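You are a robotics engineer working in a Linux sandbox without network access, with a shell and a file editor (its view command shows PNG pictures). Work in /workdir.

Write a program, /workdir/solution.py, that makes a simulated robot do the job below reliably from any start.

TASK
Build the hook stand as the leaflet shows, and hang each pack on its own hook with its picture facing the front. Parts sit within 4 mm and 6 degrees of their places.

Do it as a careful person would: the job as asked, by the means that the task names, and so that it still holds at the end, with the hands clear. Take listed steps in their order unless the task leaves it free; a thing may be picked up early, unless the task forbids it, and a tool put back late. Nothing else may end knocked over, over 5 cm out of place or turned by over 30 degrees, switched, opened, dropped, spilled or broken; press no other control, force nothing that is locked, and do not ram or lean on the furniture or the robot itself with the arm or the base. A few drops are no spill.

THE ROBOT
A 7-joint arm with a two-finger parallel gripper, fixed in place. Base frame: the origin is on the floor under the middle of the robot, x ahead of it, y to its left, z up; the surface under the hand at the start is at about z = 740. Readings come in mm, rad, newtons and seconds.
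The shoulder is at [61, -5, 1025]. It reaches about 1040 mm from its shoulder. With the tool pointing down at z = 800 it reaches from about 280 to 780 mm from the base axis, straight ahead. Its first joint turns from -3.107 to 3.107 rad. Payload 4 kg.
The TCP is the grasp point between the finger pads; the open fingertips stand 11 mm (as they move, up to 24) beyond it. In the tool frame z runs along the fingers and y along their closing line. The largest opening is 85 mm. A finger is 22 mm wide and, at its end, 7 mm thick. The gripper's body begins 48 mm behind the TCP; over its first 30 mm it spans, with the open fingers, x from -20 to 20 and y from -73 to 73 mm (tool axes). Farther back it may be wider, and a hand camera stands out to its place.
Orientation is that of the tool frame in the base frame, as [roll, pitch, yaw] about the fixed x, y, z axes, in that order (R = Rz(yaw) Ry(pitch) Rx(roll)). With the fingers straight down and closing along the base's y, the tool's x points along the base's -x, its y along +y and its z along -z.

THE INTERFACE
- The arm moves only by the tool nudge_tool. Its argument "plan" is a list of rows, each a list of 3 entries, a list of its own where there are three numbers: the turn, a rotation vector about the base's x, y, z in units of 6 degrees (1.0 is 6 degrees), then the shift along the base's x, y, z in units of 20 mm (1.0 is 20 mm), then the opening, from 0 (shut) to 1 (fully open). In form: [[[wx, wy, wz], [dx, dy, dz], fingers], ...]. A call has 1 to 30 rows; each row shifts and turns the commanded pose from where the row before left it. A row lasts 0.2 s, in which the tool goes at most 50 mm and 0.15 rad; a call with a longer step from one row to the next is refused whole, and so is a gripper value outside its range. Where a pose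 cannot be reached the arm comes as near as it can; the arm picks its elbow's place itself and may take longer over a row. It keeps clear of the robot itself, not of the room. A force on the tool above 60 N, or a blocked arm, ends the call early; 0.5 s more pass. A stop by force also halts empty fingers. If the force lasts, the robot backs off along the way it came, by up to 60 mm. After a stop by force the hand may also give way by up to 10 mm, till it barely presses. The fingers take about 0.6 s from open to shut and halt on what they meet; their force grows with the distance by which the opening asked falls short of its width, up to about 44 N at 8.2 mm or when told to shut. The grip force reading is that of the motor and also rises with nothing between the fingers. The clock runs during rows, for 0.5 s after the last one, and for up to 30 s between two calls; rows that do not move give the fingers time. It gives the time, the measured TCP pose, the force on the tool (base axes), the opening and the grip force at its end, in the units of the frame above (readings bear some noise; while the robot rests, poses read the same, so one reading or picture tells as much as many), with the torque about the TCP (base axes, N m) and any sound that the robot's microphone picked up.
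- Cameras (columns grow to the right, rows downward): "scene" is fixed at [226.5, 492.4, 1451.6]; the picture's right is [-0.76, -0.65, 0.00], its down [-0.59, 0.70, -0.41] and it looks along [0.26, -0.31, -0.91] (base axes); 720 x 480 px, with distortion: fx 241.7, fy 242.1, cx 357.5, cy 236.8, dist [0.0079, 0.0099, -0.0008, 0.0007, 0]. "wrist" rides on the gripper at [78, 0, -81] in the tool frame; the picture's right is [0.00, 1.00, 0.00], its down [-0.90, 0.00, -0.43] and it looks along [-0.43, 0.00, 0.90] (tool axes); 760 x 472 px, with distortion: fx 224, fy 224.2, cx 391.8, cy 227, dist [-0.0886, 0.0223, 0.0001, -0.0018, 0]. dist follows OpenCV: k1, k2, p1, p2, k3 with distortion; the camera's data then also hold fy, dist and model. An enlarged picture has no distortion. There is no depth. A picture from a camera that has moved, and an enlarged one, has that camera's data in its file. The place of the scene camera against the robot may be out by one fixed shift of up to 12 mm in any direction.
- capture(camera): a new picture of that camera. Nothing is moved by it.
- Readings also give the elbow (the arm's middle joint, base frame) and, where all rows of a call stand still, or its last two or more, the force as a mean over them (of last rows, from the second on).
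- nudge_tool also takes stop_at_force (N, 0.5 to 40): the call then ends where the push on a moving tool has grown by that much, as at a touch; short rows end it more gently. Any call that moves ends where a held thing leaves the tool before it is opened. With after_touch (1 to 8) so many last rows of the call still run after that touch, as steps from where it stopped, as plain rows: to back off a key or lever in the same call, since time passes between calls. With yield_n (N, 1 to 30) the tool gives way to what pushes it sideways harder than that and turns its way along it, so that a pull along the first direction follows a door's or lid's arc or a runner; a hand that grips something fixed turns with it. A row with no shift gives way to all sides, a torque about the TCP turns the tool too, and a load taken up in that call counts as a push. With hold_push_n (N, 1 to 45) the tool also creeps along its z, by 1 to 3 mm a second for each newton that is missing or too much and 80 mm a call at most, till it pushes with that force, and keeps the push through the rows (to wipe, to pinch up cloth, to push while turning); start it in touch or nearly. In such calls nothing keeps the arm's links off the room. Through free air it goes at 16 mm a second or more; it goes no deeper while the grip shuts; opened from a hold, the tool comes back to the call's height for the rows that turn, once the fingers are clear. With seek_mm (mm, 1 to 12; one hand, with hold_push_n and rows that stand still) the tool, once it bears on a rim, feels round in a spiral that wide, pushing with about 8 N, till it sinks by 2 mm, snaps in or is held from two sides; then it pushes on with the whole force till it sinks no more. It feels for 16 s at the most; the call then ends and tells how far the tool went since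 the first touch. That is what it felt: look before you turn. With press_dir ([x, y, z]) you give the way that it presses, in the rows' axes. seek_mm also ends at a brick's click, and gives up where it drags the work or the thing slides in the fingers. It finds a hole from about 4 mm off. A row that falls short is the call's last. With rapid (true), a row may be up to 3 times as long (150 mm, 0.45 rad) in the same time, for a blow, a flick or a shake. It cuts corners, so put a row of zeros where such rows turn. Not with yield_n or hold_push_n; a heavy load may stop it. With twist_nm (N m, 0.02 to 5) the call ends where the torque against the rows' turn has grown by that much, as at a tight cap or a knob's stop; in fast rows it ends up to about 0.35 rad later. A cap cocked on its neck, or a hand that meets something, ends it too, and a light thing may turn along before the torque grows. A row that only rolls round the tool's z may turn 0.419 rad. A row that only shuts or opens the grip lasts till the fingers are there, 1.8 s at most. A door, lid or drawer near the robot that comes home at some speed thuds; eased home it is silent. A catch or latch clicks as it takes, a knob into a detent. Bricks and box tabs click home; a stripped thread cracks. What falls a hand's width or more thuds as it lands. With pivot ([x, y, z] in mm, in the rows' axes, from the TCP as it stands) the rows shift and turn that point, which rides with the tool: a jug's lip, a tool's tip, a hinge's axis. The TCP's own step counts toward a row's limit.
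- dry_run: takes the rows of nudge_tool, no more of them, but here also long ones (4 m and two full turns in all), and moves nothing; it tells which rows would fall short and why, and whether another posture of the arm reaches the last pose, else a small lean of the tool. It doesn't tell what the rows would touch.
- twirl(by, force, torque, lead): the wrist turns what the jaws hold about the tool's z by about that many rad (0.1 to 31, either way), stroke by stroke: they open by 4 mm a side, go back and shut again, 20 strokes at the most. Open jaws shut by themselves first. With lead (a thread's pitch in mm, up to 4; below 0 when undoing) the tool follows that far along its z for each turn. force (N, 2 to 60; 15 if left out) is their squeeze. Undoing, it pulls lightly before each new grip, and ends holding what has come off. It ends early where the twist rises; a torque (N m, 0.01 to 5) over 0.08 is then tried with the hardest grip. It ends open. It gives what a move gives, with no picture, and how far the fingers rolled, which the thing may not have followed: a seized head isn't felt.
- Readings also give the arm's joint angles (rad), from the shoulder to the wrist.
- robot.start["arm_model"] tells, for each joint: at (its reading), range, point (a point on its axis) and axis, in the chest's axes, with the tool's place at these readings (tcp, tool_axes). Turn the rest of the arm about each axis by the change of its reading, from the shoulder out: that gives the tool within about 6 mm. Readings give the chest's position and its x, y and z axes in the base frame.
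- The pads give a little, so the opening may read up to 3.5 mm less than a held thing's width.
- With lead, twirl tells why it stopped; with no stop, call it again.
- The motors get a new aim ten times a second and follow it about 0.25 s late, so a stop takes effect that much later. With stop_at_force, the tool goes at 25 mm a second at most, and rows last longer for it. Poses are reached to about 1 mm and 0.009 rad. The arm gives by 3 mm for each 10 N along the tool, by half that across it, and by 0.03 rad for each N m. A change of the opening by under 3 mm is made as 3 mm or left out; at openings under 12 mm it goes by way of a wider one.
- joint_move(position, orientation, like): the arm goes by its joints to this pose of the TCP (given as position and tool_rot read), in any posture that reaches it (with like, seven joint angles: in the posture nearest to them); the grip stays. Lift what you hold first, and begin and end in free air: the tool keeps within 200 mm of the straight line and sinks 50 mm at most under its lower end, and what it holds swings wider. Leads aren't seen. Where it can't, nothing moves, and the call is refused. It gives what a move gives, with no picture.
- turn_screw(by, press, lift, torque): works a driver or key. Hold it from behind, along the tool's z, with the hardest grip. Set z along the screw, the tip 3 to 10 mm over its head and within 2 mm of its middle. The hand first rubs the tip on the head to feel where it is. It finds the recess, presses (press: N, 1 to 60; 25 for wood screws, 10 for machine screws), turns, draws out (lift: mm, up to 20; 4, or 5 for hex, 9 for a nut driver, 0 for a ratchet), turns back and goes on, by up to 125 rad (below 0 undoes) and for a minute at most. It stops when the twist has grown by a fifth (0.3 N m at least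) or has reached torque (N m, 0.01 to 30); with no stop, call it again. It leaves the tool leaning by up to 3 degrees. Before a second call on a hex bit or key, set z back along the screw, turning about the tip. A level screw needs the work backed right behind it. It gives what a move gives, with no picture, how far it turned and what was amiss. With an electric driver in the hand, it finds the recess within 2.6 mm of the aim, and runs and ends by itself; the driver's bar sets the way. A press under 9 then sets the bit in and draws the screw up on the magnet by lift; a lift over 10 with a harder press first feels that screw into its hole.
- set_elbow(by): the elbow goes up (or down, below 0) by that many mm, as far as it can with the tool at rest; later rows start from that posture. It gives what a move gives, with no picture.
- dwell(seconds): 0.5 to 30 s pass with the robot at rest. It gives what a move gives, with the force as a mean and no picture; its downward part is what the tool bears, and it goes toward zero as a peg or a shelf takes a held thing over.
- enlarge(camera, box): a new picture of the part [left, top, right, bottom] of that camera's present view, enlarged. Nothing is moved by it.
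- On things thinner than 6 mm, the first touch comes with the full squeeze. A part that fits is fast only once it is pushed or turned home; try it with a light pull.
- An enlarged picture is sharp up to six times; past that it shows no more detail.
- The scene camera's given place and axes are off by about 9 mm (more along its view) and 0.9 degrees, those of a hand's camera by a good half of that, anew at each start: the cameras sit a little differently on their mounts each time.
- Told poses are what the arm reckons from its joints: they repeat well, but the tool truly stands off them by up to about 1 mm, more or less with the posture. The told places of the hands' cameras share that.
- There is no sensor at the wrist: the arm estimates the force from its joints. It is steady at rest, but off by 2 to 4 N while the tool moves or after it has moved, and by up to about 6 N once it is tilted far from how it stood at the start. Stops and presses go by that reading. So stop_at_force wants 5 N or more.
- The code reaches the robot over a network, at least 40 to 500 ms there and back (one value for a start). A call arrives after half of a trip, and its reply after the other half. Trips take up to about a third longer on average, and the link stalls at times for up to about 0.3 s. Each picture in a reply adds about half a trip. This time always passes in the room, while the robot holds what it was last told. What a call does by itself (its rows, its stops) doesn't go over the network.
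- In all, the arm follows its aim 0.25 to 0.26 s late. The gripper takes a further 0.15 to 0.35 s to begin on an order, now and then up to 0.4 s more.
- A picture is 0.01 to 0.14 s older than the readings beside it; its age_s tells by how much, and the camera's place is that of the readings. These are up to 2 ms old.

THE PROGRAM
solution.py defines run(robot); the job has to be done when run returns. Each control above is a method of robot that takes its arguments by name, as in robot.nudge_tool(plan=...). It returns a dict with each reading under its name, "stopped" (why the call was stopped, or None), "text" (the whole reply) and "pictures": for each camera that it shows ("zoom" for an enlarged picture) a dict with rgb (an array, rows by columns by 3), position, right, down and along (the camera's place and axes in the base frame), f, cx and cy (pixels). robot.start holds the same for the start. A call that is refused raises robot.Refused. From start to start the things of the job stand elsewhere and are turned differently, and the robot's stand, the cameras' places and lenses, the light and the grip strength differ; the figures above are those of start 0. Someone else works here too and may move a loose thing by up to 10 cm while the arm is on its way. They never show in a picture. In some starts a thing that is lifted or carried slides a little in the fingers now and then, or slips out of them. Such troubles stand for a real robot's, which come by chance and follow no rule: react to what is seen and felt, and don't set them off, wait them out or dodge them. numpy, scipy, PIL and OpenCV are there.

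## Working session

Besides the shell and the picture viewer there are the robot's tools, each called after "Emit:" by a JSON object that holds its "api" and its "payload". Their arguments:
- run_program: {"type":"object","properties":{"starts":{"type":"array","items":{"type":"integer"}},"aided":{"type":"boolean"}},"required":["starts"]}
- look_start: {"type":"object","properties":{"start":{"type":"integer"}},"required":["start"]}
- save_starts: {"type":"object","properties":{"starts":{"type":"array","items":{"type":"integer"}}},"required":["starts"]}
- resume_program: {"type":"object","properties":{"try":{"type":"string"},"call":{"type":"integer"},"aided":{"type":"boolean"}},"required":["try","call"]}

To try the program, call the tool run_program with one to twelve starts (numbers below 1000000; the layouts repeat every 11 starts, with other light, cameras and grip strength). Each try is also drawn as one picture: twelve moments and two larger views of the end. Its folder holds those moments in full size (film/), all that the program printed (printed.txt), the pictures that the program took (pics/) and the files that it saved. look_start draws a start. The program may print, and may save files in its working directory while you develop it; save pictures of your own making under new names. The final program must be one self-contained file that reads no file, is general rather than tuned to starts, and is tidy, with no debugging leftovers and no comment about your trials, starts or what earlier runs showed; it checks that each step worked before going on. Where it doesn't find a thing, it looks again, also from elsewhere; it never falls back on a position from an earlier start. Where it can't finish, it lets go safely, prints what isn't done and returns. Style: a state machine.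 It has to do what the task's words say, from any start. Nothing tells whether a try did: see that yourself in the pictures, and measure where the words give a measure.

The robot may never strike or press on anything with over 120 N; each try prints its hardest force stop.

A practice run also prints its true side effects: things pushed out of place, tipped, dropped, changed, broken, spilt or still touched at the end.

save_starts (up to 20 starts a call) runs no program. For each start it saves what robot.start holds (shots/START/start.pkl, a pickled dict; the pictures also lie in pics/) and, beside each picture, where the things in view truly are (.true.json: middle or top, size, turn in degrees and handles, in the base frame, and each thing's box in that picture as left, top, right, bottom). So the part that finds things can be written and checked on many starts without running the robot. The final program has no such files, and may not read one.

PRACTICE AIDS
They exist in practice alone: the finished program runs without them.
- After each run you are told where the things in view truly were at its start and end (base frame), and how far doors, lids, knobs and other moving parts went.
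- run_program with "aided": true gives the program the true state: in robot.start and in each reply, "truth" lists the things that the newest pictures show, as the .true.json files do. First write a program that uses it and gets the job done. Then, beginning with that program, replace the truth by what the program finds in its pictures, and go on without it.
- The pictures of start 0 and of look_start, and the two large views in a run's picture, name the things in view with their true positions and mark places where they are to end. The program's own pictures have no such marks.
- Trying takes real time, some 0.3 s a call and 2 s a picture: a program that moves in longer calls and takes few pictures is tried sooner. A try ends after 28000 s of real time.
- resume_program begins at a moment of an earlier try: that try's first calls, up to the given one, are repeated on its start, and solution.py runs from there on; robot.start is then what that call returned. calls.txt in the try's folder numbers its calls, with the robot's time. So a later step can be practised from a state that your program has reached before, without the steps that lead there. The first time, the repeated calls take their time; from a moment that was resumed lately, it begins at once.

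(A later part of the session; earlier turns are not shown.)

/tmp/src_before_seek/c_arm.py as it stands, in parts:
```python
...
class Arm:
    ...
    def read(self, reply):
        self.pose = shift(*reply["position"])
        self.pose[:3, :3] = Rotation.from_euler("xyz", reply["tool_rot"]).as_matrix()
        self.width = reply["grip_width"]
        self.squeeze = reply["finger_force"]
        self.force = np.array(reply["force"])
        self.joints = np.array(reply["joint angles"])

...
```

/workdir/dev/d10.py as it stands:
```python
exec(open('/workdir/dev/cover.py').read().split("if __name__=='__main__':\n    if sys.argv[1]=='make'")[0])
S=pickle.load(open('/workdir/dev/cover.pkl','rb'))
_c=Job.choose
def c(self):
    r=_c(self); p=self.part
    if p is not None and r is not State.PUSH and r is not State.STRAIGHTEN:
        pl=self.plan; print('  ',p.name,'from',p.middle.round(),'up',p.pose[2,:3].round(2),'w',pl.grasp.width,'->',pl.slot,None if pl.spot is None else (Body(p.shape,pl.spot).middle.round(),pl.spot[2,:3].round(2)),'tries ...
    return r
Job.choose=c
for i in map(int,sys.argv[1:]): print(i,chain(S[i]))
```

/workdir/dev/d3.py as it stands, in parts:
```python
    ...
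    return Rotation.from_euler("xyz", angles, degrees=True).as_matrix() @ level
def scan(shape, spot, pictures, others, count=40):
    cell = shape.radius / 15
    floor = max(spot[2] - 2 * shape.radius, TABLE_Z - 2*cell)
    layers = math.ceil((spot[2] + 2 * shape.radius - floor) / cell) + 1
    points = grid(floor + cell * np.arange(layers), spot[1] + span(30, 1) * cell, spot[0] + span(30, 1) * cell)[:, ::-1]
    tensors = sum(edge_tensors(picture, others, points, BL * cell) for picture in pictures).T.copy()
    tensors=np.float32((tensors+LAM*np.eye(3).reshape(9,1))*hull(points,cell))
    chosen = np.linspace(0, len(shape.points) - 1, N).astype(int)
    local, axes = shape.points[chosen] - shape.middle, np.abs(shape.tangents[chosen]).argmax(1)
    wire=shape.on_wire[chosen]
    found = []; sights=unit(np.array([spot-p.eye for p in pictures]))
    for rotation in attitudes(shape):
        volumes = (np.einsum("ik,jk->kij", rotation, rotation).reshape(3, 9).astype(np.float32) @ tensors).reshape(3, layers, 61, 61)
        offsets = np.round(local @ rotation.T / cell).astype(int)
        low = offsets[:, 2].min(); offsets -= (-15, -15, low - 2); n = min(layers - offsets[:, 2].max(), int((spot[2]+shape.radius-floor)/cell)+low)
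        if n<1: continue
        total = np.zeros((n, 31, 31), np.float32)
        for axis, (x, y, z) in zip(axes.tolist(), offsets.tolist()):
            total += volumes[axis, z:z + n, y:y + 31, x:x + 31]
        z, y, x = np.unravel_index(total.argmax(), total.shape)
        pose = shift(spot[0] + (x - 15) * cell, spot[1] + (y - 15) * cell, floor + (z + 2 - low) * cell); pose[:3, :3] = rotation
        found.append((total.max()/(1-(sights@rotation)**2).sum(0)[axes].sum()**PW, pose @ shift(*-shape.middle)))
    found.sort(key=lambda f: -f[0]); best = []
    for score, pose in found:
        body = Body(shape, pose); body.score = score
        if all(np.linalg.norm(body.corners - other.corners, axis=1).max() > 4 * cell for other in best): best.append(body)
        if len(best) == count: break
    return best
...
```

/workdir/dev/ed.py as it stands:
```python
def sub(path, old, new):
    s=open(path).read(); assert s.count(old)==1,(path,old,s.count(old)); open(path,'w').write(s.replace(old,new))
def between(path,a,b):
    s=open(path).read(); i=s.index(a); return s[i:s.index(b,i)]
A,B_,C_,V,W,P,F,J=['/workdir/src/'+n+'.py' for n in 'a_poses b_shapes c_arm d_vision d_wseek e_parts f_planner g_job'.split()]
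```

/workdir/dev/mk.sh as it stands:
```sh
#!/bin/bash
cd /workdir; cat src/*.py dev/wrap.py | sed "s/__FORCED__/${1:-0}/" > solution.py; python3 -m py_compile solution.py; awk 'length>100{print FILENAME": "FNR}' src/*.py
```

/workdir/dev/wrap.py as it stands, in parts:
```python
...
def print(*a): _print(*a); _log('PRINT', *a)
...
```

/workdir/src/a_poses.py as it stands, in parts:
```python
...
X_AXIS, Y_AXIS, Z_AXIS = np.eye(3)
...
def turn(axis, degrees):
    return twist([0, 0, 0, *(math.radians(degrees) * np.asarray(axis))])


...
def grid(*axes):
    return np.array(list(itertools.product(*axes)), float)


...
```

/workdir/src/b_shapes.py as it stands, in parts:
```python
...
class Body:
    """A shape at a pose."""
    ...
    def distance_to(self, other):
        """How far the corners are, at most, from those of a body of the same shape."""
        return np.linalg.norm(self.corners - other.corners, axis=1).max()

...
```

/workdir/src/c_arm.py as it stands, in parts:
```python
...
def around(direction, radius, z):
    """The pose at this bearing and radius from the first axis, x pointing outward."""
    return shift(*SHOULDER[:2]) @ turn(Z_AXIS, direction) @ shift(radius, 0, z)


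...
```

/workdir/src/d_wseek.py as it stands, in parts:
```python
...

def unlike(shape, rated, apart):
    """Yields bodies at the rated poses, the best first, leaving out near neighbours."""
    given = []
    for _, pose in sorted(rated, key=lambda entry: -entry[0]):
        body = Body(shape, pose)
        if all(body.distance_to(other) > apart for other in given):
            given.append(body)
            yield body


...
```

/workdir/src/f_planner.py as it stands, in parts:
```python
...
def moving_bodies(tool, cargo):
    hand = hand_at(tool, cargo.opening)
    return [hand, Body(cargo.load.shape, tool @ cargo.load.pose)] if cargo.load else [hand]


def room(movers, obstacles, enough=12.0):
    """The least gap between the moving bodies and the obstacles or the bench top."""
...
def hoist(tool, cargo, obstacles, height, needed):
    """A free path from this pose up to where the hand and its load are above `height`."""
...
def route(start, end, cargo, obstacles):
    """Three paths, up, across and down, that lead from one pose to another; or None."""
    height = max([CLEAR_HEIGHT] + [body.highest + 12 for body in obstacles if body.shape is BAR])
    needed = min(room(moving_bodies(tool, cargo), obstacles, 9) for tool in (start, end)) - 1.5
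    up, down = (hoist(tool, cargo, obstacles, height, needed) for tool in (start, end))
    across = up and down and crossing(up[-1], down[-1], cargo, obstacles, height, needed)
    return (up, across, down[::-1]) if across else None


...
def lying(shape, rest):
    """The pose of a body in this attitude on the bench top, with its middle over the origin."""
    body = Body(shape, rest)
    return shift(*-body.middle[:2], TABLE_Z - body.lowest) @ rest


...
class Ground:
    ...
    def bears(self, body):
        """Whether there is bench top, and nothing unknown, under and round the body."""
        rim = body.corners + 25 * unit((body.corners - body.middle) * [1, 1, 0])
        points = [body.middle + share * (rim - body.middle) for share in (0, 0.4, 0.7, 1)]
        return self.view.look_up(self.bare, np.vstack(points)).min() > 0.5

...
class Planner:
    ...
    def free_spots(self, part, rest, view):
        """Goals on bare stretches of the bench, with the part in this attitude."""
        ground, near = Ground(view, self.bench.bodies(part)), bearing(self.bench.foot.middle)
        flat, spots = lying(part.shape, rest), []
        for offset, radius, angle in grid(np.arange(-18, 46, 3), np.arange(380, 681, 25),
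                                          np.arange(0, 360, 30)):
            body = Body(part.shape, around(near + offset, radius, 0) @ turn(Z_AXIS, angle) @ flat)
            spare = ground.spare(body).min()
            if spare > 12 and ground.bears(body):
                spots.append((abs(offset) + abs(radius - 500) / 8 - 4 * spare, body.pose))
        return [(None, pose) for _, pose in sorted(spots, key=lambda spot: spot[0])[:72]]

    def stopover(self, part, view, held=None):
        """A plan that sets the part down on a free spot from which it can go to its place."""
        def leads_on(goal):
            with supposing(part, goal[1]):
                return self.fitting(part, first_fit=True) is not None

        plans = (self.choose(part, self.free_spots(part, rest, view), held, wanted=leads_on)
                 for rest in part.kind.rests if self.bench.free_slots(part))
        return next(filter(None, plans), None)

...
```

```bash
cd /workdir; export OMP_NUM_THREADS=1; python3 - <<'E'
exec(open('/workdir/dev/ed.py').read())
sub(F,between(F,"    needed = min(room(moving_bodies(tool, cargo), obstacles, 9)","    across = up and down"),
"""    needed = min(room(moving_bodies(tool, cargo), obstacles, 9) for tool in (start, end)) - 1.5
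    up, down = (hoist(tool, cargo, obstacles, height, needed)
                or hoist(tool, cargo, obstacles, height, min(needed, 1.5)) for tool in (start, end))
""")
sub(F,between(F,"        flat, spots = lying(part.shape, rest), []","    def stopover"),
"""        flat, rated, spots = lying(part.shape, rest), [], []
        for offset, radius, angle in grid(np.arange(-18, 46, 3), np.arange(380, 681, 25),
                                          np.arange(0, 360, 30)):
            body = Body(part.shape, around(near + offset, radius, 0) @ turn(Z_AXIS, angle) @ flat)
            spare = ground.spare(body).min()
            if spare > 12 and body.distance_to(part) > 20 and ground.bears(body):
                awkward = abs(offset) + abs(radius - 500) / 8 + 2 * max(0, near + offset - 85)
                rated.append((awkward - 4 * spare, body.pose))
        return [(None, body.pose) for body in itertools.islice(unlike(part.shape, rated, 0), 72)]

""")
print(between(W,"def unlike","def scan"))
E
```

```text
def unlike(shape, rated, apart):
    """Yields bodies at the rated poses, the best first, leaving out near neighbours."""
    given = []
    for _, pose in sorted(rated, key=lambda entry: -entry[0]):
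        body = Body(shape, pose)
        if all(body.distance_to(other) > apart for other in given):
            given.append(body)
            yield body
```

```bash
cd /workdir; export OMP_NUM_THREADS=1; python3 - <<'E'
exec(open('/workdir/dev/ed.py').read())
sub(F,between(F,"        flat, rated, spots = lying(part.shape, rest), [], []","    def stopover"),
"""        flat, spots = lying(part.shape, rest), []
        for angle in range(0, 360, 30):
            rated, turned = [], turn(Z_AXIS, angle) @ flat
            for offset, radius in grid(np.arange(-18, 46, 3), np.arange(380, 681, 25)):
                body = Body(part.shape, around(near + offset, radius, 0) @ turned)
                spare = ground.spare(body).min()
                if spare > 12 and body.distance_to(part) > 20 and ground.bears(body):
                    awkward = abs(offset) + abs(radius - 500) / 8 + 2 * max(0, near + offset - 85)
                    rated.append((4 * spare - awkward, body.pose))
            spots += itertools.islice(unlike(part.shape, rated, 45), 6)
        return [(None, body.pose) for body in sorted(spots, key=lambda body: -body.rating)]

""")
sub(W,"""    for _, pose in sorted(rated, key=lambda entry: -entry[0]):
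        body = Body(shape, pose)
        if all(body.distance_to(other) > apart for other in given):
""","""    for rating, pose in sorted(rated, key=lambda entry: -entry[0]):
        body = Body(shape, pose)
        if all(body.distance_to(other) > apart for other in given):
            body.rating = rating
""")
E
timeout 550 python3 dev/d10.py 15 18 52 231 122 2>&1 | cut -c1-220
```

```text
   hook 1 from [372. 344. 751.] up [-1.    0.08 -0.  ] w 13.6 -> None (array([346., 321., 753.]), array([-1.,  0.,  0.])) tries 2
   hook 1 from [346. 321. 753.] up [-1.  0.  0.] w 13.6 -> 2 None tries 2
15 ['down', 'fit']
   green pack from [192. 523. 773.] up [1. 0. 0.] w 21.8 -> None (array([ 33., 479., 792.]), array([0., 0., 1.])) tries 2
   green pack from [ 33. 479. 792.] up [0. 0. 1.] w 46 -> 1 None tries 2
18 ['down', 'fit']
   blue pack from [307. 547. 773.] up [1. 0. 0.] w 21.8 -> None (array([227., 423., 763.]), array([1., 0., 0.])) tries 2
   blue pack from [227. 423. 763.] up [1. 0. 0.] w 21.8 -> None (array([298., 358., 792.]), array([0., 0., 1.])) tries 3
   blue pack from [298. 358. 792.] up [0. 0. 1.] w 46 -> 0 None tries 3
52 ['down', 'down', 'fit']
   hook 1 from [338. 480. 761.] up [ 1.    0.08 -0.  ] w 13.6 -> None (array([234., 420., 754.]), array([0.  , 0.09, 1.  ])) tries 2
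   hook 1 from [234. 420. 754.] up [0.   0.09 1.  ] w 13.6 -> 2 None tries 2
231 ['down', 'fit']
   hook 2 from [373. 514. 763.] up [0.   0.11 0.99] w 13.6 -> None (array([296., 584., 754.]), array([0.  , 0.09, 1.  ])) tries 2
   hook 1 from [503. 443. 772.] up [0. 0. 1.] w 13.6 -> 1 None tries 0
   hook 2 from [296. 584. 754.] up [0.   0.09 1.  ] w 13.6 -> 0 None tries 2
122 ['down', 'ho:fit', 'fit']
```

```bash
cd /workdir; bash dev/mk.sh 0.6
```

```text
(no output)
```

Emit:
{"api": "run_program", "payload": {"starts": [53,54,55,56], "aided": true}}

```text
start 53: the program ran to its end; ended at 1311 s after 459 calls; force stops 0; side effects: none; picture: runs/032_start53/film.png
truly, at the start (base frame, mm): stand foot middle [349.0, 614.0, 761.0], turned -45.0 degrees; square post middle [555.0, 491.0, 823.0], turned -26.0 degrees; square post middle [534.0, 448.0, 823.0], turned -26.0 degrees; crossbar middle [286.0, 463.0, 752.0], turned -72.0 degrees; loop hook middle [499.0, 407.0, 771.0], turned -116.0 degrees; bag clip pack middle [177.0, 695.0, 792.0], turned -95.0 degrees; loop hook middle [473.0, 355.0, 771.0], turned -116.0 degrees; jar label pack middle [184.0, 799.0, 792.0], turned -41.0 degrees; loop hook middle [448.0, 303.0, 771.0], turned -116.0 degrees; drying sachet pack middle [161.0, 598.0, 792.0], turned -128.0 degrees; hook block middle [506.0, 390.0, 762.0], turned -116.0 degrees; leaflet middle [424.0, 797.0, 873.0], turned -47.0 degrees
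truly, at the end (base frame, mm): stand foot middle [356.0, 573.0, 761.0], turned -49.0 degrees; square post middle [307.0, 683.0, 827.0], turned -49.0 degrees; square post middle [457.0, 508.0, 827.0], turned 41.0 degrees; crossbar middle [382.0, 595.0, 895.0], turned 131.0 degrees; loop hook middle [312.0, 629.0, 887.0], turned -49.0 degrees; bag clip pack middle [310.0, 629.0, 836.0], turned -49.0 degrees; loop hook middle [359.0, 575.0, 887.0], turned -49.0 degrees; jar label pack middle [357.0, 575.0, 836.0], turned -49.0 degrees; loop hook middle [406.0, 520.0, 887.0], turned -49.0 degrees; drying sachet pack middle [404.0, 521.0, 836.0], turned -50.0 degrees
truly, parts that move: yellow mailer right lid wing turns from 90 (shut) to 0 (open) degrees: 0 at the start, 0 to 0 on the way, 0 at the end; yellow mailer right back ear turns from 90 (shut) to 0 (open) degrees: 0 at the start, 0 to 0 on the way, 0 at the end; yellow mailer right inner wall turns from 90 (shut) to 0 (open) degrees: 0 at the start, 0 to 0 on the way, 0 at the end; yellow mailer right wall top turns from 90 (shut) to 0 (open) degrees: 0 at the start, 0 to 0 on the way, 0 at the end
FORCED post 2 at 0.24 from [ 514.9  496.  1009.5]
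CARRY: the post 2 has left the fingers
FORCED crossbar at 0.56 from [331.3 540.6 963.9]
CARRY: the crossbar has left the fingers
FORCED hook 1 at 0.60 from [405.1 559.5 955. ]
CARRY: the hook 1 has left the fingers
GRIP: could not take hold of the hook 1
APPROACH: the hook 1 is not where it was
CARRY: the hook 1 has left the fingers
The stand is complete.

start 54: the program ran to its end; ended at 1918 s after 689 calls; force stops 0; side effects: none; picture: runs/032_start54/film.png
truly, at the start (base frame, mm): stand foot middle [324.0, 491.0, 761.0], turned -42.0 degrees; square post middle [550.0, 316.0, 823.0], turned -44.0 degrees; square post middle [517.0, 282.0, 823.0], turned -44.0 degrees; crossbar middle [205.0, 389.0, 752.0], turned 151.0 degrees; loop hook middle [471.0, 253.0, 771.0], turned -134.0 degrees; bag clip pack middle [141.0, 578.0, 792.0], turned -10.0 degrees; loop hook middle [431.0, 211.0, 771.0], turned -134.0 degrees; jar label pack middle [210.0, 637.0, 792.0], turned 71.0 degrees; loop hook middle [391.0, 169.0, 771.0], turned -134.0 degrees; drying sachet pack middle [67.0, 570.0, 792.0], turned 112.0 degrees; sale flash middle [634.0, 111.0, 783.0], turned -45.0 degrees; sign frame middle [716.0, 136.0, 799.0], turned -45.0 degrees; hook block middle [473.0, 235.0, 762.0], turned -134.0 degrees; top rail middle [602.0, 23.0, 751.0], turned -45.0 degrees; sign stem middle [705.0, 40.0, 781.0], turned 135.0 degrees; fitting block middle [687.0, 107.0, 749.0], turned -45.0 degrees
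truly, at the end (base frame, mm): stand foot middle [324.0, 491.0, 761.0], turned -42.0 degrees; square post middle [261.0, 593.0, 827.0], turned 48.0 degrees; square post middle [433.0, 441.0, 827.0], turned -42.0 degrees; crossbar middle [347.0, 517.0, 895.0], turned 138.0 degrees; loop hook middle [326.0, 494.0, 887.0], turned -42.0 degrees; bag clip pack middle [273.0, 541.0, 836.0], turned -41.0 degrees; loop hook middle [380.0, 447.0, 887.0], turned -42.0 degrees; jar label pack middle [327.0, 494.0, 836.0], turned -41.0 degrees; loop hook middle [273.0, 541.0, 887.0], turned -42.0 degrees; drying sachet pack middle [380.0, 445.0, 836.0], turned -42.0 degrees
truly, parts that move: yellow mailer right inner wall turns from 90 (shut) to 0 (open) degrees: 0 at the start, 0 to 0 on the way, 0 at the end; yellow mailer right lid wing turns from 90 (shut) to 0 (open) degrees: 0 at the start, 0 to 0 on the way, 0 at the end; yellow mailer tuck flap turns from 90 (shut) to 0 (open) degrees: -0 at the start, -0 to -0 on the way, -0 at the end; yellow mailer lid turns from 90 (shut) to 0 (open) degrees: -0 at the start, -0 to -0 on the way, -0 at the end
FORCED post 1 at 0.81 from [262.  592.4 994. ]
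CARRY: the post 1 has left the fingers
CARRY: the post 1 has left the fingers
GRIP: the crossbar has left the fingers
CARRY: the crossbar has left the fingers
CARRY: the foot is not where it was
SEEK: the green pack is nowhere to be seen
FORCED hook 3 at 0.51 from [376.6 388.2 960.9]
CARRY: the hook 3 has left the fingers
CARRY: the hook 3 has left the fingers
FORCED green pack at 0.51 from [278.7 418.  988.4]
CARRY: the green pack has left the fingers
INSERT: the purple pack did not go in
INSERT: the blue pack did not go in
The stand is complete.

start 55: the program ran to its end; ended at 998 s after 437 calls; force stops 0; side effects: none; picture: runs/032_start55/film.png
truly, at the start (base frame, mm): stand foot middle [270.0, 477.0, 761.0], turned -41.0 degrees; square post middle [457.0, 374.0, 823.0], turned -27.0 degrees; square post middle [435.0, 331.0, 823.0], turned -27.0 degrees; crossbar middle [169.0, 376.0, 752.0], turned -66.0 degrees; loop hook middle [399.0, 291.0, 771.0], turned -117.0 degrees; bag clip pack middle [57.0, 543.0, 792.0], turned -35.0 degrees; loop hook middle [373.0, 239.0, 771.0], turned -117.0 degrees; jar label pack middle [194.0, 655.0, 792.0], turned -50.0 degrees; loop hook middle [347.0, 188.0, 771.0], turned -117.0 degrees; drying sachet pack middle [68.0, 605.0, 792.0], turned -51.0 degrees; top rail middle [567.0, 58.0, 751.0], turned -45.0 degrees; sale flash middle [599.0, 146.0, 783.0], turned -45.0 degrees; sign stem middle [670.0, 76.0, 781.0], turned 135.0 degrees; sign frame middle [680.0, 171.0, 799.0], turned -45.0 degrees; fitting block middle [652.0, 143.0, 749.0], turned -45.0 degrees; hook block middle [406.0, 274.0, 762.0], turned -117.0 degrees
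truly, at the end (base frame, mm): stand foot middle [270.0, 477.0, 761.0], turned -41.0 degrees; square post middle [380.0, 428.0, 827.0], turned 49.0 degrees; square post middle [205.0, 578.0, 827.0], turned -131.0 degrees; crossbar middle [293.0, 503.0, 895.0], turned 139.0 degrees; loop hook middle [273.0, 479.0, 887.0], turned -41.0 degrees; bag clip pack middle [217.0, 525.0, 836.0], turned -40.0 degrees; loop hook middle [219.0, 526.0, 887.0], turned -41.0 degrees; jar label pack middle [273.0, 479.0, 836.0], turned -41.0 degrees; loop hook middle [327.0, 433.0, 887.0], turned -41.0 degrees; drying sachet pack middle [327.0, 433.0, 836.0], turned -41.0 degrees
truly, parts that move: yellow mailer right inner wall turns from 90 (shut) to 0 (open) degrees: 0 at the start, 0 to 0 on the way, 0 at the end
FORCED post 1 at 0.39 from [ 370.3  446.  1013.3]
CARRY: the post 1 has left the fingers
FORCED hook 3 at 0.51 from [319.5 391.7 958. ]
CARRY: the hook 3 has left the fingers
GRIP: cannot make out the hook 3 in the fingers
GRIP: cannot make out the hook 3 in the fingers
GRIP: cannot make out the hook 3 in the fingers
FORCED purple pack at 0.75 from [290.1 389.2 965.9]
CARRY: the purple pack has left the fingers
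APPROACH: stopped on the way down
The stand is complete.

start 56: the program ran to its end; ended at 892 s after 327 calls; force stops 0; side effects: none; picture: runs/032_start56/film.png
truly, at the start (base frame, mm): stand foot middle [428.0, 554.0, 761.0], turned -35.0 degrees; square post middle [680.0, 372.0, 823.0], turned -66.0 degrees; square post middle [636.0, 353.0, 823.0], turned -66.0 degrees; crossbar middle [275.0, 406.0, 752.0], turned -30.0 degrees; loop hook middle [583.0, 344.0, 771.0], turned -156.0 degrees; bag clip pack middle [213.0, 645.0, 792.0], turned -24.0 degrees; loop hook middle [530.0, 321.0, 771.0], turned -156.0 degrees; jar label pack middle [322.0, 719.0, 792.0], turned -73.0 degrees; loop hook middle [477.0, 298.0, 771.0], turned -156.0 degrees; drying sachet pack middle [174.0, 572.0, 792.0], turned -63.0 degrees; top rail middle [673.0, 93.0, 751.0], turned -45.0 degrees; sale flash middle [705.0, 182.0, 783.0], turned -45.0 degrees; hook block middle [577.0, 327.0, 762.0], turned -156.0 degrees; sign stem middle [776.0, 111.0, 781.0], turned 135.0 degrees; fitting block middle [758.0, 178.0, 749.0], turned -45.0 degrees; sign frame middle [786.0, 206.0, 799.0], turned -45.0 degrees
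truly, at the end (base frame, mm): stand foot middle [403.0, 513.0, 761.0], turned -35.0 degrees; square post middle [517.0, 475.0, 827.0], turned -35.0 degrees; square post middle [329.0, 607.0, 827.0], turned 55.0 degrees; crossbar middle [423.0, 541.0, 895.0], turned 145.0 degrees; loop hook middle [464.0, 475.0, 887.0], turned -35.0 degrees; bag clip pack middle [348.0, 558.0, 836.0], turned -35.0 degrees; loop hook middle [405.0, 516.0, 887.0], turned -35.0 degrees; jar label pack middle [405.0, 515.0, 836.0], turned -35.0 degrees; loop hook middle [346.0, 558.0, 887.0], turned -35.0 degrees; drying sachet pack middle [464.0, 474.0, 836.0], turned -35.0 degrees
FORCED hook 3 at 0.28 from [469.8 341.3 954.3]
CARRY: the hook 3 has left the fingers
CARRY: the hook 3 has left the fingers
The stand is complete.
```

```bash
cd /workdir; python3 dev/brief.py 032 | grep -v cpu | cut -c1-200 | head -150
```

```text
===== 032_start53
[SET_FOOT purple pack]  m4 foot r0.91 v1510 f305 d[-5.3 0.1 -0. ] [ 0. -0. -0.2] err[-0. -0.4 -0. ] tilt 0.0/0 yaw -52/-52
[CARRY post 2]  #73 t176 nudge n11 gNone p[ 510.6 497.2 1077.9] F[-0.5 -1.4 -0.2] w23.2 f0.2 dq0.61 e7 heard: thud
[CARRY post 2] PRINT FORCED post 2 at 0.24 from [ 514.9 496. 1009.5]
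[CARRY post 2] PRINT CARRY: the post 2 has left the fingers
[SEEK post 2]  seek24 post 2 spot [537. 469.3 840. ] n3 r0.84 at [534.3 468.6 845.7] tilt 180 [([534.0, 469.0, 845.0], 0)]
[CARRY crossbar]  #120 t323 nudge n30 gNone p[332.7 541.3 983.8] F[-0.1 -2. 1.3] w16.4 f0.0 dq0.10 e49 heard: thud
[CARRY crossbar] PRINT FORCED crossbar at 0.56 from [331.3 540.6 963.9]
[CARRY crossbar] PRINT CARRY: the crossbar has left the fingers
[SEEK crossbar]  seek40 crossbar spot [383.1 575.9 760. ] n3 r0.90 at [348.1 556.1 763.3] tilt 0 [([348.0, 556.0, 763.0], 0)]
[INSERT hook 3]  m56 hook 3 r0.82 v309 f963 d[ 0.1 0.3 -9. ] [0.2 0.4 0.7] err[0.5 1.2 0.5] tilt 0.5/2 yaw -48/-49
[CARRY hook 1]  #205 t538 nudge n16 gNone p[436. 561.1 976. ] F[ 0. -0.3 1.4] w22.0 f0.2 dq0.12 e68 heard: thud
[CARRY hook 1] PRINT FORCED hook 1 at 0.60 from [405.1 559.5 955. ]
[CARRY hook 1] PRINT CARRY: the hook 1 has left the fingers
[SEEK hook 1]  seek72 hook 1 spot [601. 571.5 760. ] n2 r0.72 at [606.8 584.4 753.2] tilt 88 [([607.0, 585.0, 752.0], 90)]
[CHOOSE hook 1]  plan push slot None hook 1 [592.7 616.8 770.8] [625.2 432.6 770.8] [-0.2 0.6 -0.8]
[PUSH hook 1]  #227 t634 nudge n19 g6 p[621.5 455. 771.1] F[0.1 0.3 0.2] w5.2 f0.0 dq0.58 e36 stopped in row 14: the force on the tool changed by as much as was asked
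[SEEK hook 1]  seek74 hook 1 spot [634.6 438. 760. ] n3 r0.81 at [642.5 450.6 751.9] tilt 89 [([643.0, 451.0, 752.0], 90)]
[CHOOSE hook 1]  plan hook 1 slot None lean 75 cost 105.0 w13.6 open 35.6/35.6 spot [238.8 421.2 753. ] up [1. 0. 0.]
[SET_DOWN hook 1]  #262 t765 nudge n14 g6 p[251.8 429.5 773.9] F[ 0.6 -1.8 1.3] w13.6 f28.6 dq0.55 e78 stopped in row 12: the force on the tool changed by as much as was asked
[APPROACH hook 1]  m86 hook 1 r0.66 v276 f1285 d[0. 0.4 0.2] [-2.8 0. -0. ] err[-0.8 0.3 1. ] tilt 90.0/90 yaw -58/-58
[GRIP hook 1] PRINT GRIP: could not take hold of the hook 1
[APPROACH hook 1]  m91 hook 1 r0.39 v239 f1275 d[ 0. -22.8 34.5] [-0.4 0. 0. ] err[-6.8 10.8 1. ] tilt 90.0/90 yaw -57/-53
[APPROACH hook 1] PRINT APPROACH: the hook 1 is not where it was
[SEEK hook 1]  seek92 hook 1 spot [252.5 369.7 760. ] n3 r0.78 at [258.7 356.4 751.6] tilt 90 [([259.0, 355.0, 752.0], 90)]
[CHOOSE hook 1]  plan hook 1 slot None lean 90 cost 90.0 w13.6 open 35.6/35.6 spot [286.2 374.8 753. ] up [1. 0. 0.]
[CARRY hook 1]  #317 t939 nudge n30 gNone p[276.3 374.7 969.1] F[ 0. -2.2 -0.1] w13.6 f28.8 dq1.34 e90 
[CARRY hook 1]  #320 t950 nudge n10 g15 p[275.8 373.8 813.4] F[-0.3 -1.4 0.5] w0.0 f23.0 dq0.30 e41 stopped in row 7: the held thing left the tool
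[CARRY hook 1] PRINT CARRY: the hook 1 has left the fingers
[SEEK hook 1]  seek96 hook 1 spot [320.9 411.1 748. ] n3 r0.77 at [314. 417.2 770.3] tilt 47 [([313.0, 418.0, 771.0], 47)]
[INSERT purple pack]  m134 purple pack r0.69 v202 f687 d[-0.4 -1. -2.3] [ 0.9 0.1 -0.1] err[-2.3 -1.2 -3.1] tilt 0.8/1 yaw -49/-50
[VERIFY purple pack]  m135 purple pack r0.64 v176 f976 d[-0.5 -3.3 -1.3] [-2.7 -0.2 -0.1] err[-2.4 -1.8 -1.6] tilt 2.8/1 yaw -49/-50
[REVIEW]  m147 purple pack r0.82 v412 f677 d[-0.2 8.6 2.7] [ 4.6 0.1 -0.2] err[-0.3 0.3 0.7] tilt 1.9/1 yaw -50/-50
[PARK] PRINT The stand is complete.
END ba(-72,2,96 y0 t1) cr(0,34,155 y0 t3) dr(71,2,96 y-1 t1) ja(-1,2,96 y0 t1) lo(-71,4,147 y0 t5) lo(0,4,147 y0 t5) lo(73,3,147 y0 t5) sq(-115,35,87 y0 t0) sq(115,34,87 y0 t0)
===== 032_start54
[CARRY post 1]  #23 t56 nudge n30 gNone p[ 261.7 592.7 1061.2] F[ 0.1 -0.4 -0.6] w22.8 f0.1 dq0.53 e12 heard: thud
[CARRY post 1] PRINT FORCED post 1 at 0.81 from [262. 592.4 994. ]
[CARRY post 1] PRINT CARRY: the post 1 has left the fingers
[SEEK post 1]  seek4 post 1 spot [193.6 646.3 760. ] n3 r0.79 at [215.3 683.1 747.9] tilt 90 [([214.0, 684.0, 747.0], 90)]
[SEEK green pack]  seek5 green pack spot [185. 611.9 748. ] n3 None [([141.0, 636.0, 751.0], 90)]
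[SEEK green pack]  seek6 green pack spot [119.1 668.8 760. ] n3 r0.91 at [142.2 635.1 751. ] tilt 90 [([141.0, 636.0, 751.0], 90)]
[CHOOSE green pack]  plan green pack slot None lean 75 cost 75.0 w46 open 54/68 spot [111.6 530.4 750.9] up [ 0. -1. 0.]
[CARRY post 1]  #104 t322 nudge n30 gNone p[ 285.5 539.8 1027.9] F[-1.2 0.5 0.7] w0.0 f27.7 dq0.07 e40 stopped in row 19: the held thing left the tool
[CARRY post 1] PRINT CARRY: the post 1 has left the fingers
[SEEK post 1]  seek22 post 1 spot [270.2 549.5 760. ] n3 r0.81 at [273.7 546. 759.6] tilt 90 [([273.0, 547.0, 758.0], 90)]
[INSERT post 2]  m41 post 2 r0.89 v216 f725 d[-0.6 -0.1 0.4] [-0.1 0.3 -0.1] err[-172.5 152.1 42.4] tilt 0.2/180 yaw -42/-40
[GRIP crossbar] PRINT GRIP: the crossbar has left the fingers
[SEEK crossbar]  seek49 crossbar spot [228.2 377.4 760. ] n3 r0.87 at [206.7 388.7 751.9] tilt 0 [([206.0, 389.0, 752.0], 0)]
[CARRY crossbar]  #193 t567 nudge n17 gNone p[206.1 388.5 901.3] F[ 0.6 -0.4 -0.9] w0.0 f29.7 dq0.40 e67 stopped in row 5: the held thing left the tool
[CARRY crossbar] PRINT CARRY: the crossbar has left the fingers
[SEEK crossbar]  seek56 crossbar spot [211.2 345.8 748. ] n3 r0.87 at [186.5 354.4 752. ] tilt 90 [([186.0, 355.0, 752.0], 90)]
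[CHOOSE crossbar]  plan crossbar slot None lean 90 cost 39.0 w24.2 open 46.2/46.2 spot [358.6 324.5 867. ] up [-1. 0. 0.]
[SET_DOWN crossbar]  #221 t655 nudge n14 g6 p[337.6 316. 842.1] F[-0.1 -0.5 0.2] w24.8 f36.8 dq0.09 e40 stopped in row 13: the force on the tool changed by as much as was asked
[CARRY crossbar]  w71 foot r0.95 v991 f412 d[ 6.9 -0.7 -0. ] [0. 0. 0.] err[ 6.3 -5.8 -0. ] tilt 0.0/0 yaw -42/-42
[CARRY crossbar] PRINT CARRY: the foot is not where it was
[INSERT crossbar]  m74 crossbar r0.91 v221 f522 d[-5.1 0. -5.6] [-0.1 -4.2 -0. ] err[ 0.2 0.3 -0.3] tilt 3.5/3 yaw -41/139
[SEEK green pack] PRINT SEEK: the green pack is nowhere to be seen
[SEEK green pack]  seek81 green pack spot [174. 477.2 748. ] n3 r0.91 at [151.1 496.5 751. ] tilt 90 [([150.0, 497.0, 751.0], 90)]
[CHOOSE green pack]  plan green pack slot None lean 50 cost 65.0 w46 open 68/68 spot [262.9 379.1 740. ] up [0. 0. 1.]
[SET_DOWN green pack]  #303 t886 nudge n14 g6 p[282. 368.5 819.3] F[-2.2 0.6 0.4] w45.6 f10.3 dq0.03 e82 stopped in row 13: the force on the tool changed by as much as was asked
[CARRY hook 3] PRINT FORCED hook 3 at 0.51 from [376.6 388.2 960.9]
[CARRY hook 3] PRINT CARRY: the hook 3 has left the fingers
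[SEEK hook 3]  seek95 hook 3 spot [525.5 356.3 760. ] n3 r0.79 at [538.2 353.9 751.5] tilt 90 [([539.0, 354.0, 752.0], 90)]
[CHOOSE hook 3]  plan hook 3 slot None lean 75 cost 135.0 w13.6 open 21.6/35.6 spot [155.2 439.8 753. ] up [1. 0. 0.]
[VERIFY hook 3]  m106 hook 3 r0.67 v340 f1170 d[ 0. -1.7 -0.7] [ 1.5 0. -0. ] err[-0.5 0. 1. ] tilt 90.0/90 yaw 88/80
[CHOOSE hook 1]  plan hook 3 slot None lean 60 cost 60.0 w13.6 open 35.6/35.6 spot [285. 268.1 753. ] up [1. 0. 0.]
[APPROACH hook 3]  m128 hook 3 r0.68 v315 f1256 d[-0. 1. 0.4] [-1.6 -0. 0. ] err[ 0.6 -0.7 1. ] tilt 90.0/90 yaw 64/80
[SET_DOWN hook 3]  #408 t1165 nudge n14 g6 p[288.4 265.4 770.5] F[-1. -1.6 1.3] w14.0 f36.8 dq0.54 e23 stopped in row 12: the force on the tool changed by as much as was asked
[VERIFY hook 3]  m135 hook 3 r0.68 v323 f1242 d[-0. -1.2 1.7] [ 1. -0. 0.] err[ 0.1 -1. 1. ] tilt 90.0/90 yaw -122/53
[APPROACH hook 3]  m140 hook 3 r0.69 v299 f1300 d[ 0. 0.7 -0.8] [-1.4 -0. -0. ] err[-0.1 -1.2 1. ] tilt 90.0/90 yaw 43/53
[CARRY hook 3]  #422 t1199 nudge n30 gNone p[331.1 301.3 969.8] F[-2.2 -0.4 0.3] w0.0 f29.9 dq0.09 e64 stopped in row 18: the held thing left the tool
[CARRY hook 3] PRINT CARRY: the hook 3 has left the fingers
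[SEEK hook 3]  seek142 hook 3 spot [417.5 420.9 775. ] n3 r0.78 at [419.1 413. 762.1] tilt 90 [([419.0, 413.0, 761.0], 90)]
[CHOOSE hook 3]  plan hook 1 slot None lean 0 cost 0.0 w13.6 open 35.6/35.6 spot [176.5 331.3 772.7] up [0. 0.1 1. ]
[SET_DOWN hook 1]  m149 hook 1 r0.80 v283 f951 d[ 1.6 -0. -1.7] [-0.4 0.6 0.1] err[-1.8 -1.3 -2.7] tilt 4.6/5 yaw 161/161
[CHOOSE hook 1]  plan hook 2 slot None lean 0 cost 0.0 w13.6 open 35.6/35.6 spot [156.1 445. 772.7] up [0. 0.1 1. ]
[CHOOSE hook 2]  plan push slot None hook 3 [374. 461.9 779. ] [422.5 377.9 779. ] [ 0.6 -0.1 -0.8]
[SEEK hook 3]  seek163 hook 3 spot [468.6 373.8 760. ] n3 r0.74 at [481.5 367. 752.1] tilt 90 [([482.0, 368.0, 752.0], 90)]
[INSERT hook 3]  m169 hook 3 r0.83 v205 f994 d[-0.7 0.4 -2.4] [-0.4 3.3 -0.4] err[ 0.8 0.4 -2.9] tilt 3.4/3 yaw -42/-42
[CARRY green pack]  #570 t1641 nudge n20 gNone p[ 278.6 419.1 1015.8] F[-1.2 -1.6 0.9] w54.0 f0.0 dq0.39 e77 heard: thud
[CARRY green pack] PRINT FORCED green pack at 0.51 from [278.7 418. 988.4]
[CARRY green pack] PRINT CARRY: the green pack has left the fingers
[SEEK green pack]  seek199 green pack spot [269.9 407.5 800. ] n3 r0.89 at [270.1 408.8 792.3] tilt 0 [([270.0, 409.0, 792.0], 0)]
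[INSERT purple pack]  m222 purple pack r0.59 v252 f722 d[ 0.1 -0.4 -0. ] [-0.2 -0.1 -0. ] err[-0.3 -1.3 -1.8] tilt 0.4/0 yaw -42/-42
[INSERT purple pack] PRINT INSERT: the purple pack did not go in
[INSERT purple pack]  m225 purple pack r0.63 v254 f722 d[ 0.1 -0.1 -0.2] [ 0. -0. -0.1] err[-0. -2.1 -1.3] tilt 0.2/0 yaw -42/-42
[INSERT blue pack]  m235 blue pack r0.58 v238 f701 d[ 0.2 -0.4 -1.1] [ 0.4 -0.1 0.1] err[-0.9 -2.3 -2.1] tilt 0.5/0 yaw -42/-42
[INSERT blue pack] PRINT INSERT: the blue pack did not go in
[INSERT blue pack]  m238 blue pack r0.58 v254 f701 d[ 0.3 -0.4 -1.1] [ 0.4 -0.2 0.1] err[-0.9 -2.6 -2.8] tilt 0.6/0 yaw -41/-41
[PARK] PRINT The stand is complete.
END ba(-71,3,96 y1 t1) cr(-0,35,155 y0 t3) dr(72,3,96 y0 t1) ja(0,4,96 y1 t1) lo(-1,4,147 y0 t5) lo(-71,3,147 y0 t5) lo(71,5,147 y0 t5) sq(-115,34,87 y0 t0) sq(114,36,87 y0 t180)
===== 032_start55
[CARRY post 1]  #27 t59 nudge n18 gNone p[ 369.6 446. 1082.1] F[ 0.1 -0.2 0.9] w23.1 f0.0 dq0.43 e40 heard: thud
[CARRY post 1] PRINT FORCED post 1 at 0.39 from [ 370.3 446. 1013.3]
[CARRY post 1] PRINT CARRY: the post 1 has left the fingers
[SEEK post 1]  seek5 post 1 spot [347.6 506.1 748. ] n3 r0.79 at [344.8 511.3 748.3] tilt 90 [([344.0, 512.0, 747.0], 90)]
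[CARRY hook 3]  #116 t270 nudge n18 gNone p[347.6 403.3 979.6] F[-0.1 -0.3 -0.2] w22.1 f0.0 dq0.47 e68 heard: thud
[CARRY hook 3] PRINT FORCED hook 3 at 0.51 from [319.5 391.7 958. ]
[CARRY hook 3] PRINT CARRY: the hook 3 has left the fingers
[SEEK hook 3]  seek40 hook 3 spot [368.1 397.4 760. ] n3 r0.79 at [368.5 399. 788.5] tilt 92 [([368.0, 398.0, 789.0], 90)]
[CHOOSE hook 3]  plan hook 3 slot None lean 75 cost 166.5 w19 open 41/41 spot [214.6 365.9 746.8] up [ 0. -1. 0.]
[GRIP hook 3]  m44 hook 3 r0.20 v122 f882 d[-1.5 1.8 -2.4] [-1.2 -0.1 0.1] err[-0.4 0.2 -2.1] tilt 86.6/90 yaw -45/-45
[GRIP hook 3]  m45 hook 3 r0.40 v126 f540 d[ -0.4 -28.2 7.8] [-27.4 -2.4 -2.1] err[18.2 19.4 30.6] tilt 60.3/90 yaw -42/-45
[GRIP hook 3] PRINT GRIP: cannot make out the hook 3 in the fingers
[CHOOSE hook 3]  plan hook 3 slot None lean 75 cost 181.5 w19 open 41/41 spot [214.6 365.9 746.8] up [ 0. -1. 0.]
[GRIP hook 3]  m49 hook 3 r0.28 v110 f914 d[ 3. -0.4 -2.8] [ 0.9 0.2 -0.9] err[ 1.4 -3.4 -1. ] tilt 88.7/90 yaw -45/-45
[GRIP hook 3]  m50 hook 3 r0.33 v101 f552 d[ -0.1 -18.5 4.8] [-25.5 -0.1 -0. ] err[16. 15.3 20.4] tilt 62.3/90 yaw -45/-45
[GRIP hook 3] PRINT GRIP: cannot make out the hook 3 in the fingers
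[CHOOSE hook 3]  plan hook 3 slot None lean 75 cost 181.5 w19 open 41/41 spot [214.6 365.9 746.8] up [ 0. -1. 0.]
[GRIP hook 3]  m54 hook 3 r0.26 v124 f914 d[ 2.3 -1.2 0.3] [ 1.1 0.3 -0.9] err[ 2.9 -0.4 -0.8] tilt 88.8/90 yaw -45/-45
[GRIP hook 3]  m55 hook 3 r0.32 v97 f552 d[ 0. -21.2 -5.8] [-34.9 -0.1 -0. ] err[12.7 12. 22.7] tilt 52.9/90 yaw -45/-45
[GRIP hook 3] PRINT GRIP: cannot make out the hook 3 in the fingers
[CHOOSE hook 3]  plan hook 3 slot None lean 75 cost 135.0 w19 open 41/41 spot [214.6 365.9 746.8] up [ 0. -1. 0.]
[CHOOSE hook 1]  plan hook 3 slot None lean 45 cost 88.5 w26 open 48/48 spot [286.6 336.9 772.7] up [0. 0.1 1. ]
[SET_DOWN hook 3]  #259 t608 nudge n14 g6 p[267.9 347.5 780.3] F[-1.3 -2.3 3.4] w26.0 f28.6 dq0.08 e20 stopped in row 13: the force on the tool changed by as much as was asked
[CARRY purple pack]  #341 t771 nudge n27 gNone p[ 291. 390. 1003.9] F[ 0.4 -0.7 1.4] w54.0 f0.0 dq0.33 e83 heard: thud
[CARRY purple pack] PRINT FORCED purple pack at 0.75 from [290.1 389.2 965.9]
[CARRY purple pack] PRINT CARRY: the purple pack has left the fingers
[SEEK purple pack]  seek127 purple pack spot [136.2 494.4 760. ] n3 r0.86 at [161.8 464.3 756.6] tilt 90 [([162.0, 464.0, 756.0], 90)]
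[CHOOSE purple pack]  plan purple pack slot None lean 40 cost 67.0 w46 open 68/68 spot [ 80. 404.5 740. ] up [0. 0. 1.]
[APPROACH purple pack]  #390 t908 nudge n6 g15 p[ 80.8 403.9 915. ] F[-0.5 0. 0.7] w68.0 f0.1 dq0.27 e46 stopped in row 3: the arm was blocked (arm near the robot's body)
[APPROACH purple pack] PRINT APPROACH: stopped on the way down
[INSERT purple pack]  m147 purple pack r0.67 v189 f638 d[ 0. -0.1 0. ] [-0. -0. -0.1] err[ 0. -1.3 -1.4] tilt 0.2/1 yaw -41/-41
[VERIFY purple pack]  m148 purple pack r0.64 v178 f957 d[-0.8 -5.3 -0.7] [-4.3 0.5 -0.2] err[-2. -2.5 -0. ] tilt 4.3/1 yaw -41/-41
[REVIEW]  m150 purple pack r0.91 v394 f690 d[-0.4 10.9 2.1] [ 5.4 -0.5 0.2] err[0.2 0. 0.4] tilt 1.1/1 yaw -41/-41
[PARK] PRINT The stand is complete.
END ba(-71,1,96 y1 t1) cr(0,35,155 y0 t3) dr(72,4,96 y0 t1) ja(1,3,96 y0 t1) lo(-71,4,147 y0 t5) lo(1,3,147 y0 t5) lo(72,4,147 y0 t5) sq(-115,34,87 y0 t0) sq(115,35,87 y0 t0)
===== 032_start56
[CARRY hook 3]  #113 t286 nudge n15 gNone p[493.6 321.8 977.8] F[ 0.5 -0.4 -0.5] w21.8 f0.0 dq0.14 e75 heard: thud
[CARRY hook 3] PRINT FORCED hook 3 at 0.28 from [469.8 341.3 954.3]
[CARRY hook 3] PRINT CARRY: the hook 3 has left the fingers
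[SEEK hook 3]  seek43 hook 3 spot [462.3 351.6 775. ] n3 r0.82 at [458.4 356.8 755.1] tilt 4 [([458.0, 357.0, 754.0], 5)]
[CARRY hook 3]  #139 t385 nudge n30 gNone p[470.3 418.3 977.3] F[ 0.7 -0.6 2.5] w0.0 f26.1 dq0.01 e68 stopped in row 18: the held thing left the tool
[CARRY hook 3] PRINT CARRY: the hook 3 has left the fingers
[SEEK hook 3]  seek48 hook 3 spot [416.4 242.4 760. ] n3 r0.74 at [417. 227. 749.] tilt 163 [([417.0, 226.0, 748.0], 162)]
[CHOOSE hook 3]  plan hook 3 slot None lean 30 cost 195.0 w19 open 41/41 spot [327.8 428.4 746.8] up [ 0. -1. 0.]
[SET_DOWN hook 3]  m58 hook 3 r0.85 v123 f766 d[-0.4 2.5 0.3] [-0.5 0.1 0.2] err[ 0. 0.3 -2.8] tilt 89.6/91 yaw 56/55
[INSERT purple pack]  m111 purple pack r0.79 v178 f717 d[-0.4 -0.6 -1.3] [0.5 0.1 0. ] err[-2. -2.2 -3.5] tilt 0.4/1 yaw -35/-35
[INSERT blue pack]  m120 blue pack r0.87 v309 f712 d[ 0. -0.5 -5.6] [ 0.3 -0. 0.1] err[-1.3 -1.4 -3.1] tilt 0.3/1 yaw -35/-35
[INSERT blue pack]  m122 blue pack r0.82 v176 f745 d[ 0. -0.3 -0.7] [ 0.3 0. -0.1] err[-1.4 -2.6 -3.6] tilt 0.3/1 yaw -35/-35
[PARK] PRINT The stand is complete.
END ba(-71,5,96 y0 t1) cr(0,34,155 y0 t3) dr(72,3,96 y0 t1) ja(0,3,96 y0 t1) lo(-0,4,147 y0 t5) lo(-73,4,147 y0 t5) lo(72,4,147 y0 t5) sq(-115,35,87 y0 t0) sq(115,34,87 y0 t0)
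```

```bash
cd /workdir; ls runs | tail -5; python3 -c "
import cv2,numpy as np
def g(r,n):
    i=cv2.imread(f'runs/{r}/m{n:03d}.jpg'); return cv2.resize(i,(570,354))
rows=[[('032_start55',43),('032_start55',44),('032_start55',54)],[('032_start53',86),('032_start53',91),('032_start56',58)]]
cv2.imwrite('v/a.jpg',np.vstack([np.hstack([g(*x) for x in r]) for r in rows]))"; grep -n -B14 -A6 'could not take hold' runs/032_start53/log.txt | cut -c1-190; grep -n -B12 -A12 "near the robot" runs/032_start55/log.txt | cut -c1-190
```

```text
031_start52
032_start53
032_start54
032_start55
032_start56
412- w81 foot r0.87 v2033 f412 d[0.7 0.6 0. ] [-0.  -0.  -0.1] at[356.7 572.9 761. ]
413- w82 hook block r0.81 v956 f412 d[ 2.1 -2.4  0. ] [ 0. -0. -0.] at[502.2 389.4 762.5]
414- w83 blue pack r0.80 v249 f412 d[ 0.8  0.5 -0. ] [ 0.   0.  -0.1] at[177.  694.8 792. ]
415- w84 green pack r0.80 v188 f412 d[-1.5  1.7  0. ] [ 0.  -0.   4.7] at[183.7 797.8 792. ]
416- w85 purple pack r0.89 v437 f412 d[-0.5 -1.  -0. ] [ 0.  -0.   0.7] at[161.  597.7 792. ]
417-   #270 t789 nudge n9 g15 p[195.2 389.8 816.9] F[ 0.4 -1.1  0. ] w36.0 f0.1 dq0.59 e2 
418- m86 hook 1 r0.66 v276 f1285 d[0.  0.4 0.2] [-2.8  0.  -0. ] at[270.2 403.3 753. ]
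419-      err[-0.8  0.3  1. ] tilt 90.0/90 yaw -58/-58
420-GRIP hook 1
421-   #272 t791 nudge n1 gNone p[193.6 392.8 817.2] F[ 1.4 -2.   0.6] w36.0 f0.0 dq0.59 e6 
422-   #273 t795 nudge n11 g10 p[235.9 418.2 767.6] F[-0.4 -1.3  1.5] w36.0 f0.0 dq0.50 e14 
423-   #274 t797 nudge n2 gNone p[235.8 418.1 767.6] F[-0.3 -1.2  1.4] w0.0 f22.7 dq0.50 e14 
424-   #275 t799 nudge n2 gNone p[235.8 418.1 767.6] F[-0.3 -1.3  1.5] w36.0 f0.0 dq0.50 e14 
425-   #276 t802 nudge n10 gNone p[193.1 392.7 817.2] F[-0.2 -0.8  0.7] w36.0 f0.0 dq0.59 e6 
426:PRINT GRIP: could not take hold of the hook 1
427-SURVEY hook 1
428-   #277 t809 nudge n30 gNone p[ 105.7  437.5 1270.8] F[ 0.2 -1.   1.1] w85.2 f0.1 dq0.94 e11 
429-   #278 t810 nudge n2 gNone p[ 106.   437.6 1270.5] F[ 0.2 -1.2  1. ] w85.2 f0.0 dq0.94 e11 
430-   #279 t812 set_e n0 gNone p[ 105.9  437.5 1270.6] F[ 0.2 -1.2  1. ] w85.2 f0.1 dq0.94 e11 
431-   #281 t815 nudge n7 gNone p[ 247.5  398.  1270. ] F[-0.1 -1.4  1.2] w85.2 f0.1 dq0.84 e12 
432-   #283 t818 nudge n9 gNone p[ 412.   263.3 1269.7] F[-0.5 -1.1  0.2] w85.2 f0.1 dq0.72 e13 
628-APPROACH purple pack
629-   #384 t895 nudge n13 gNone p[ 80.4 403.8 952.1] F[-0.1 -1.8  1.4] w68.0 f0.1 dq0.31 e46 
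630- w137 purple pack r0.90 v257 f412 d[-0.2  0.4  0. ] [-0.  -0.  -0.2] at[ 80.3 403.7 792. ]
631-   #386 t899 nudge n6 g15 p[ 80.6 404.4 898.5] F[ 0.1 -1.7  1.8] w68.0 f0.1 dq0.31 e46 
632- m138 purple pack r0.93 v272 f966 d[0.1 0.1 0. ] [-0.  -0.  -0.1] at[ 80.4 404.1 792. ]
633-      err[0.4 0.1 0. ] tilt 0.0/0 yaw 117/-62
634- facing purple pack False
635-CHOOSE purple pack
636-  plan purple pack slot 2 lean 0 cost 15.0 w46 open 68/54 
637-APPROACH purple pack
638-   #388 t906 nudge n30 gNone p[ 80.9 403.8 951.9] F[-1.  -0.2  1. ] w68.0 f0.1 dq0.28 e46 
639- w139 purple pack r0.89 v258 f412 d[ 0.2 -0.4  0. ] [ 0.  -0.   0.2] at[ 80.1 403.7 792. ]
640:   #390 t908 nudge n6 g15 p[ 80.8 403.9 915. ] F[-0.5  0.   0.7] w68.0 f0.1 dq0.27 e46 stopped in row 3: the arm was blocked (arm near the robot's body); the commanded pose is now the me
641-   #391 t910 nudge n5 gNone p[ 80.9 404.2 952.1] F[ 1.  -1.1  0.5] w68.0 f0.1 dq0.27 e46 
642-PRINT APPROACH: stopped on the way down
643-SURVEY purple pack
644-   #392 t914 nudge n12 gNone p[ 105.5  437.1 1270.3] F[0.5 1.5 1.2] w85.3 f0.1 dq0.17 e12 
645-   #394 t916 nudge n6 gNone p[ 238.3  401.8 1269.8] F[-0.2  0.2  2.1] w85.3 f0.1 dq0.07 e12 
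646-   #396 t918 nudge n9 gNone p[ 406.1  271.3 1269.9] F[-1.3  0.3  3. ] w85.3 f0.0 dq0.18 e12 
647-   TRUE [('stand foo', [270, 477, 761], -41, 0), ('square po', [379, 427, 827], 49, 1), ('square po', [205, 577, 827], -131, 1), ('crossbar', [291, 501, 895], 139, 4), ('loop hook', [272
648-   [('foot', [270.0, 476.0, 761.0], -41), ('hook block', [406.0, 274.0, 763.0], -117), ('purple pack', [80.0, 404.0, 792.0], -63), ('leaflet', [455.0, 591.0, 872.0], -41)]
649-CHOOSE purple pack
650-  plan purple pack slot 2 lean 0 cost 15.0 w46 open 68/54 
651-APPROACH purple pack
652-   #398 t925 nudge n29 gNone p[ 80.4 403.9 951.9] F[-0.9 -2.3  2.4] w68.0 f0.0 dq0.03 e46 
```

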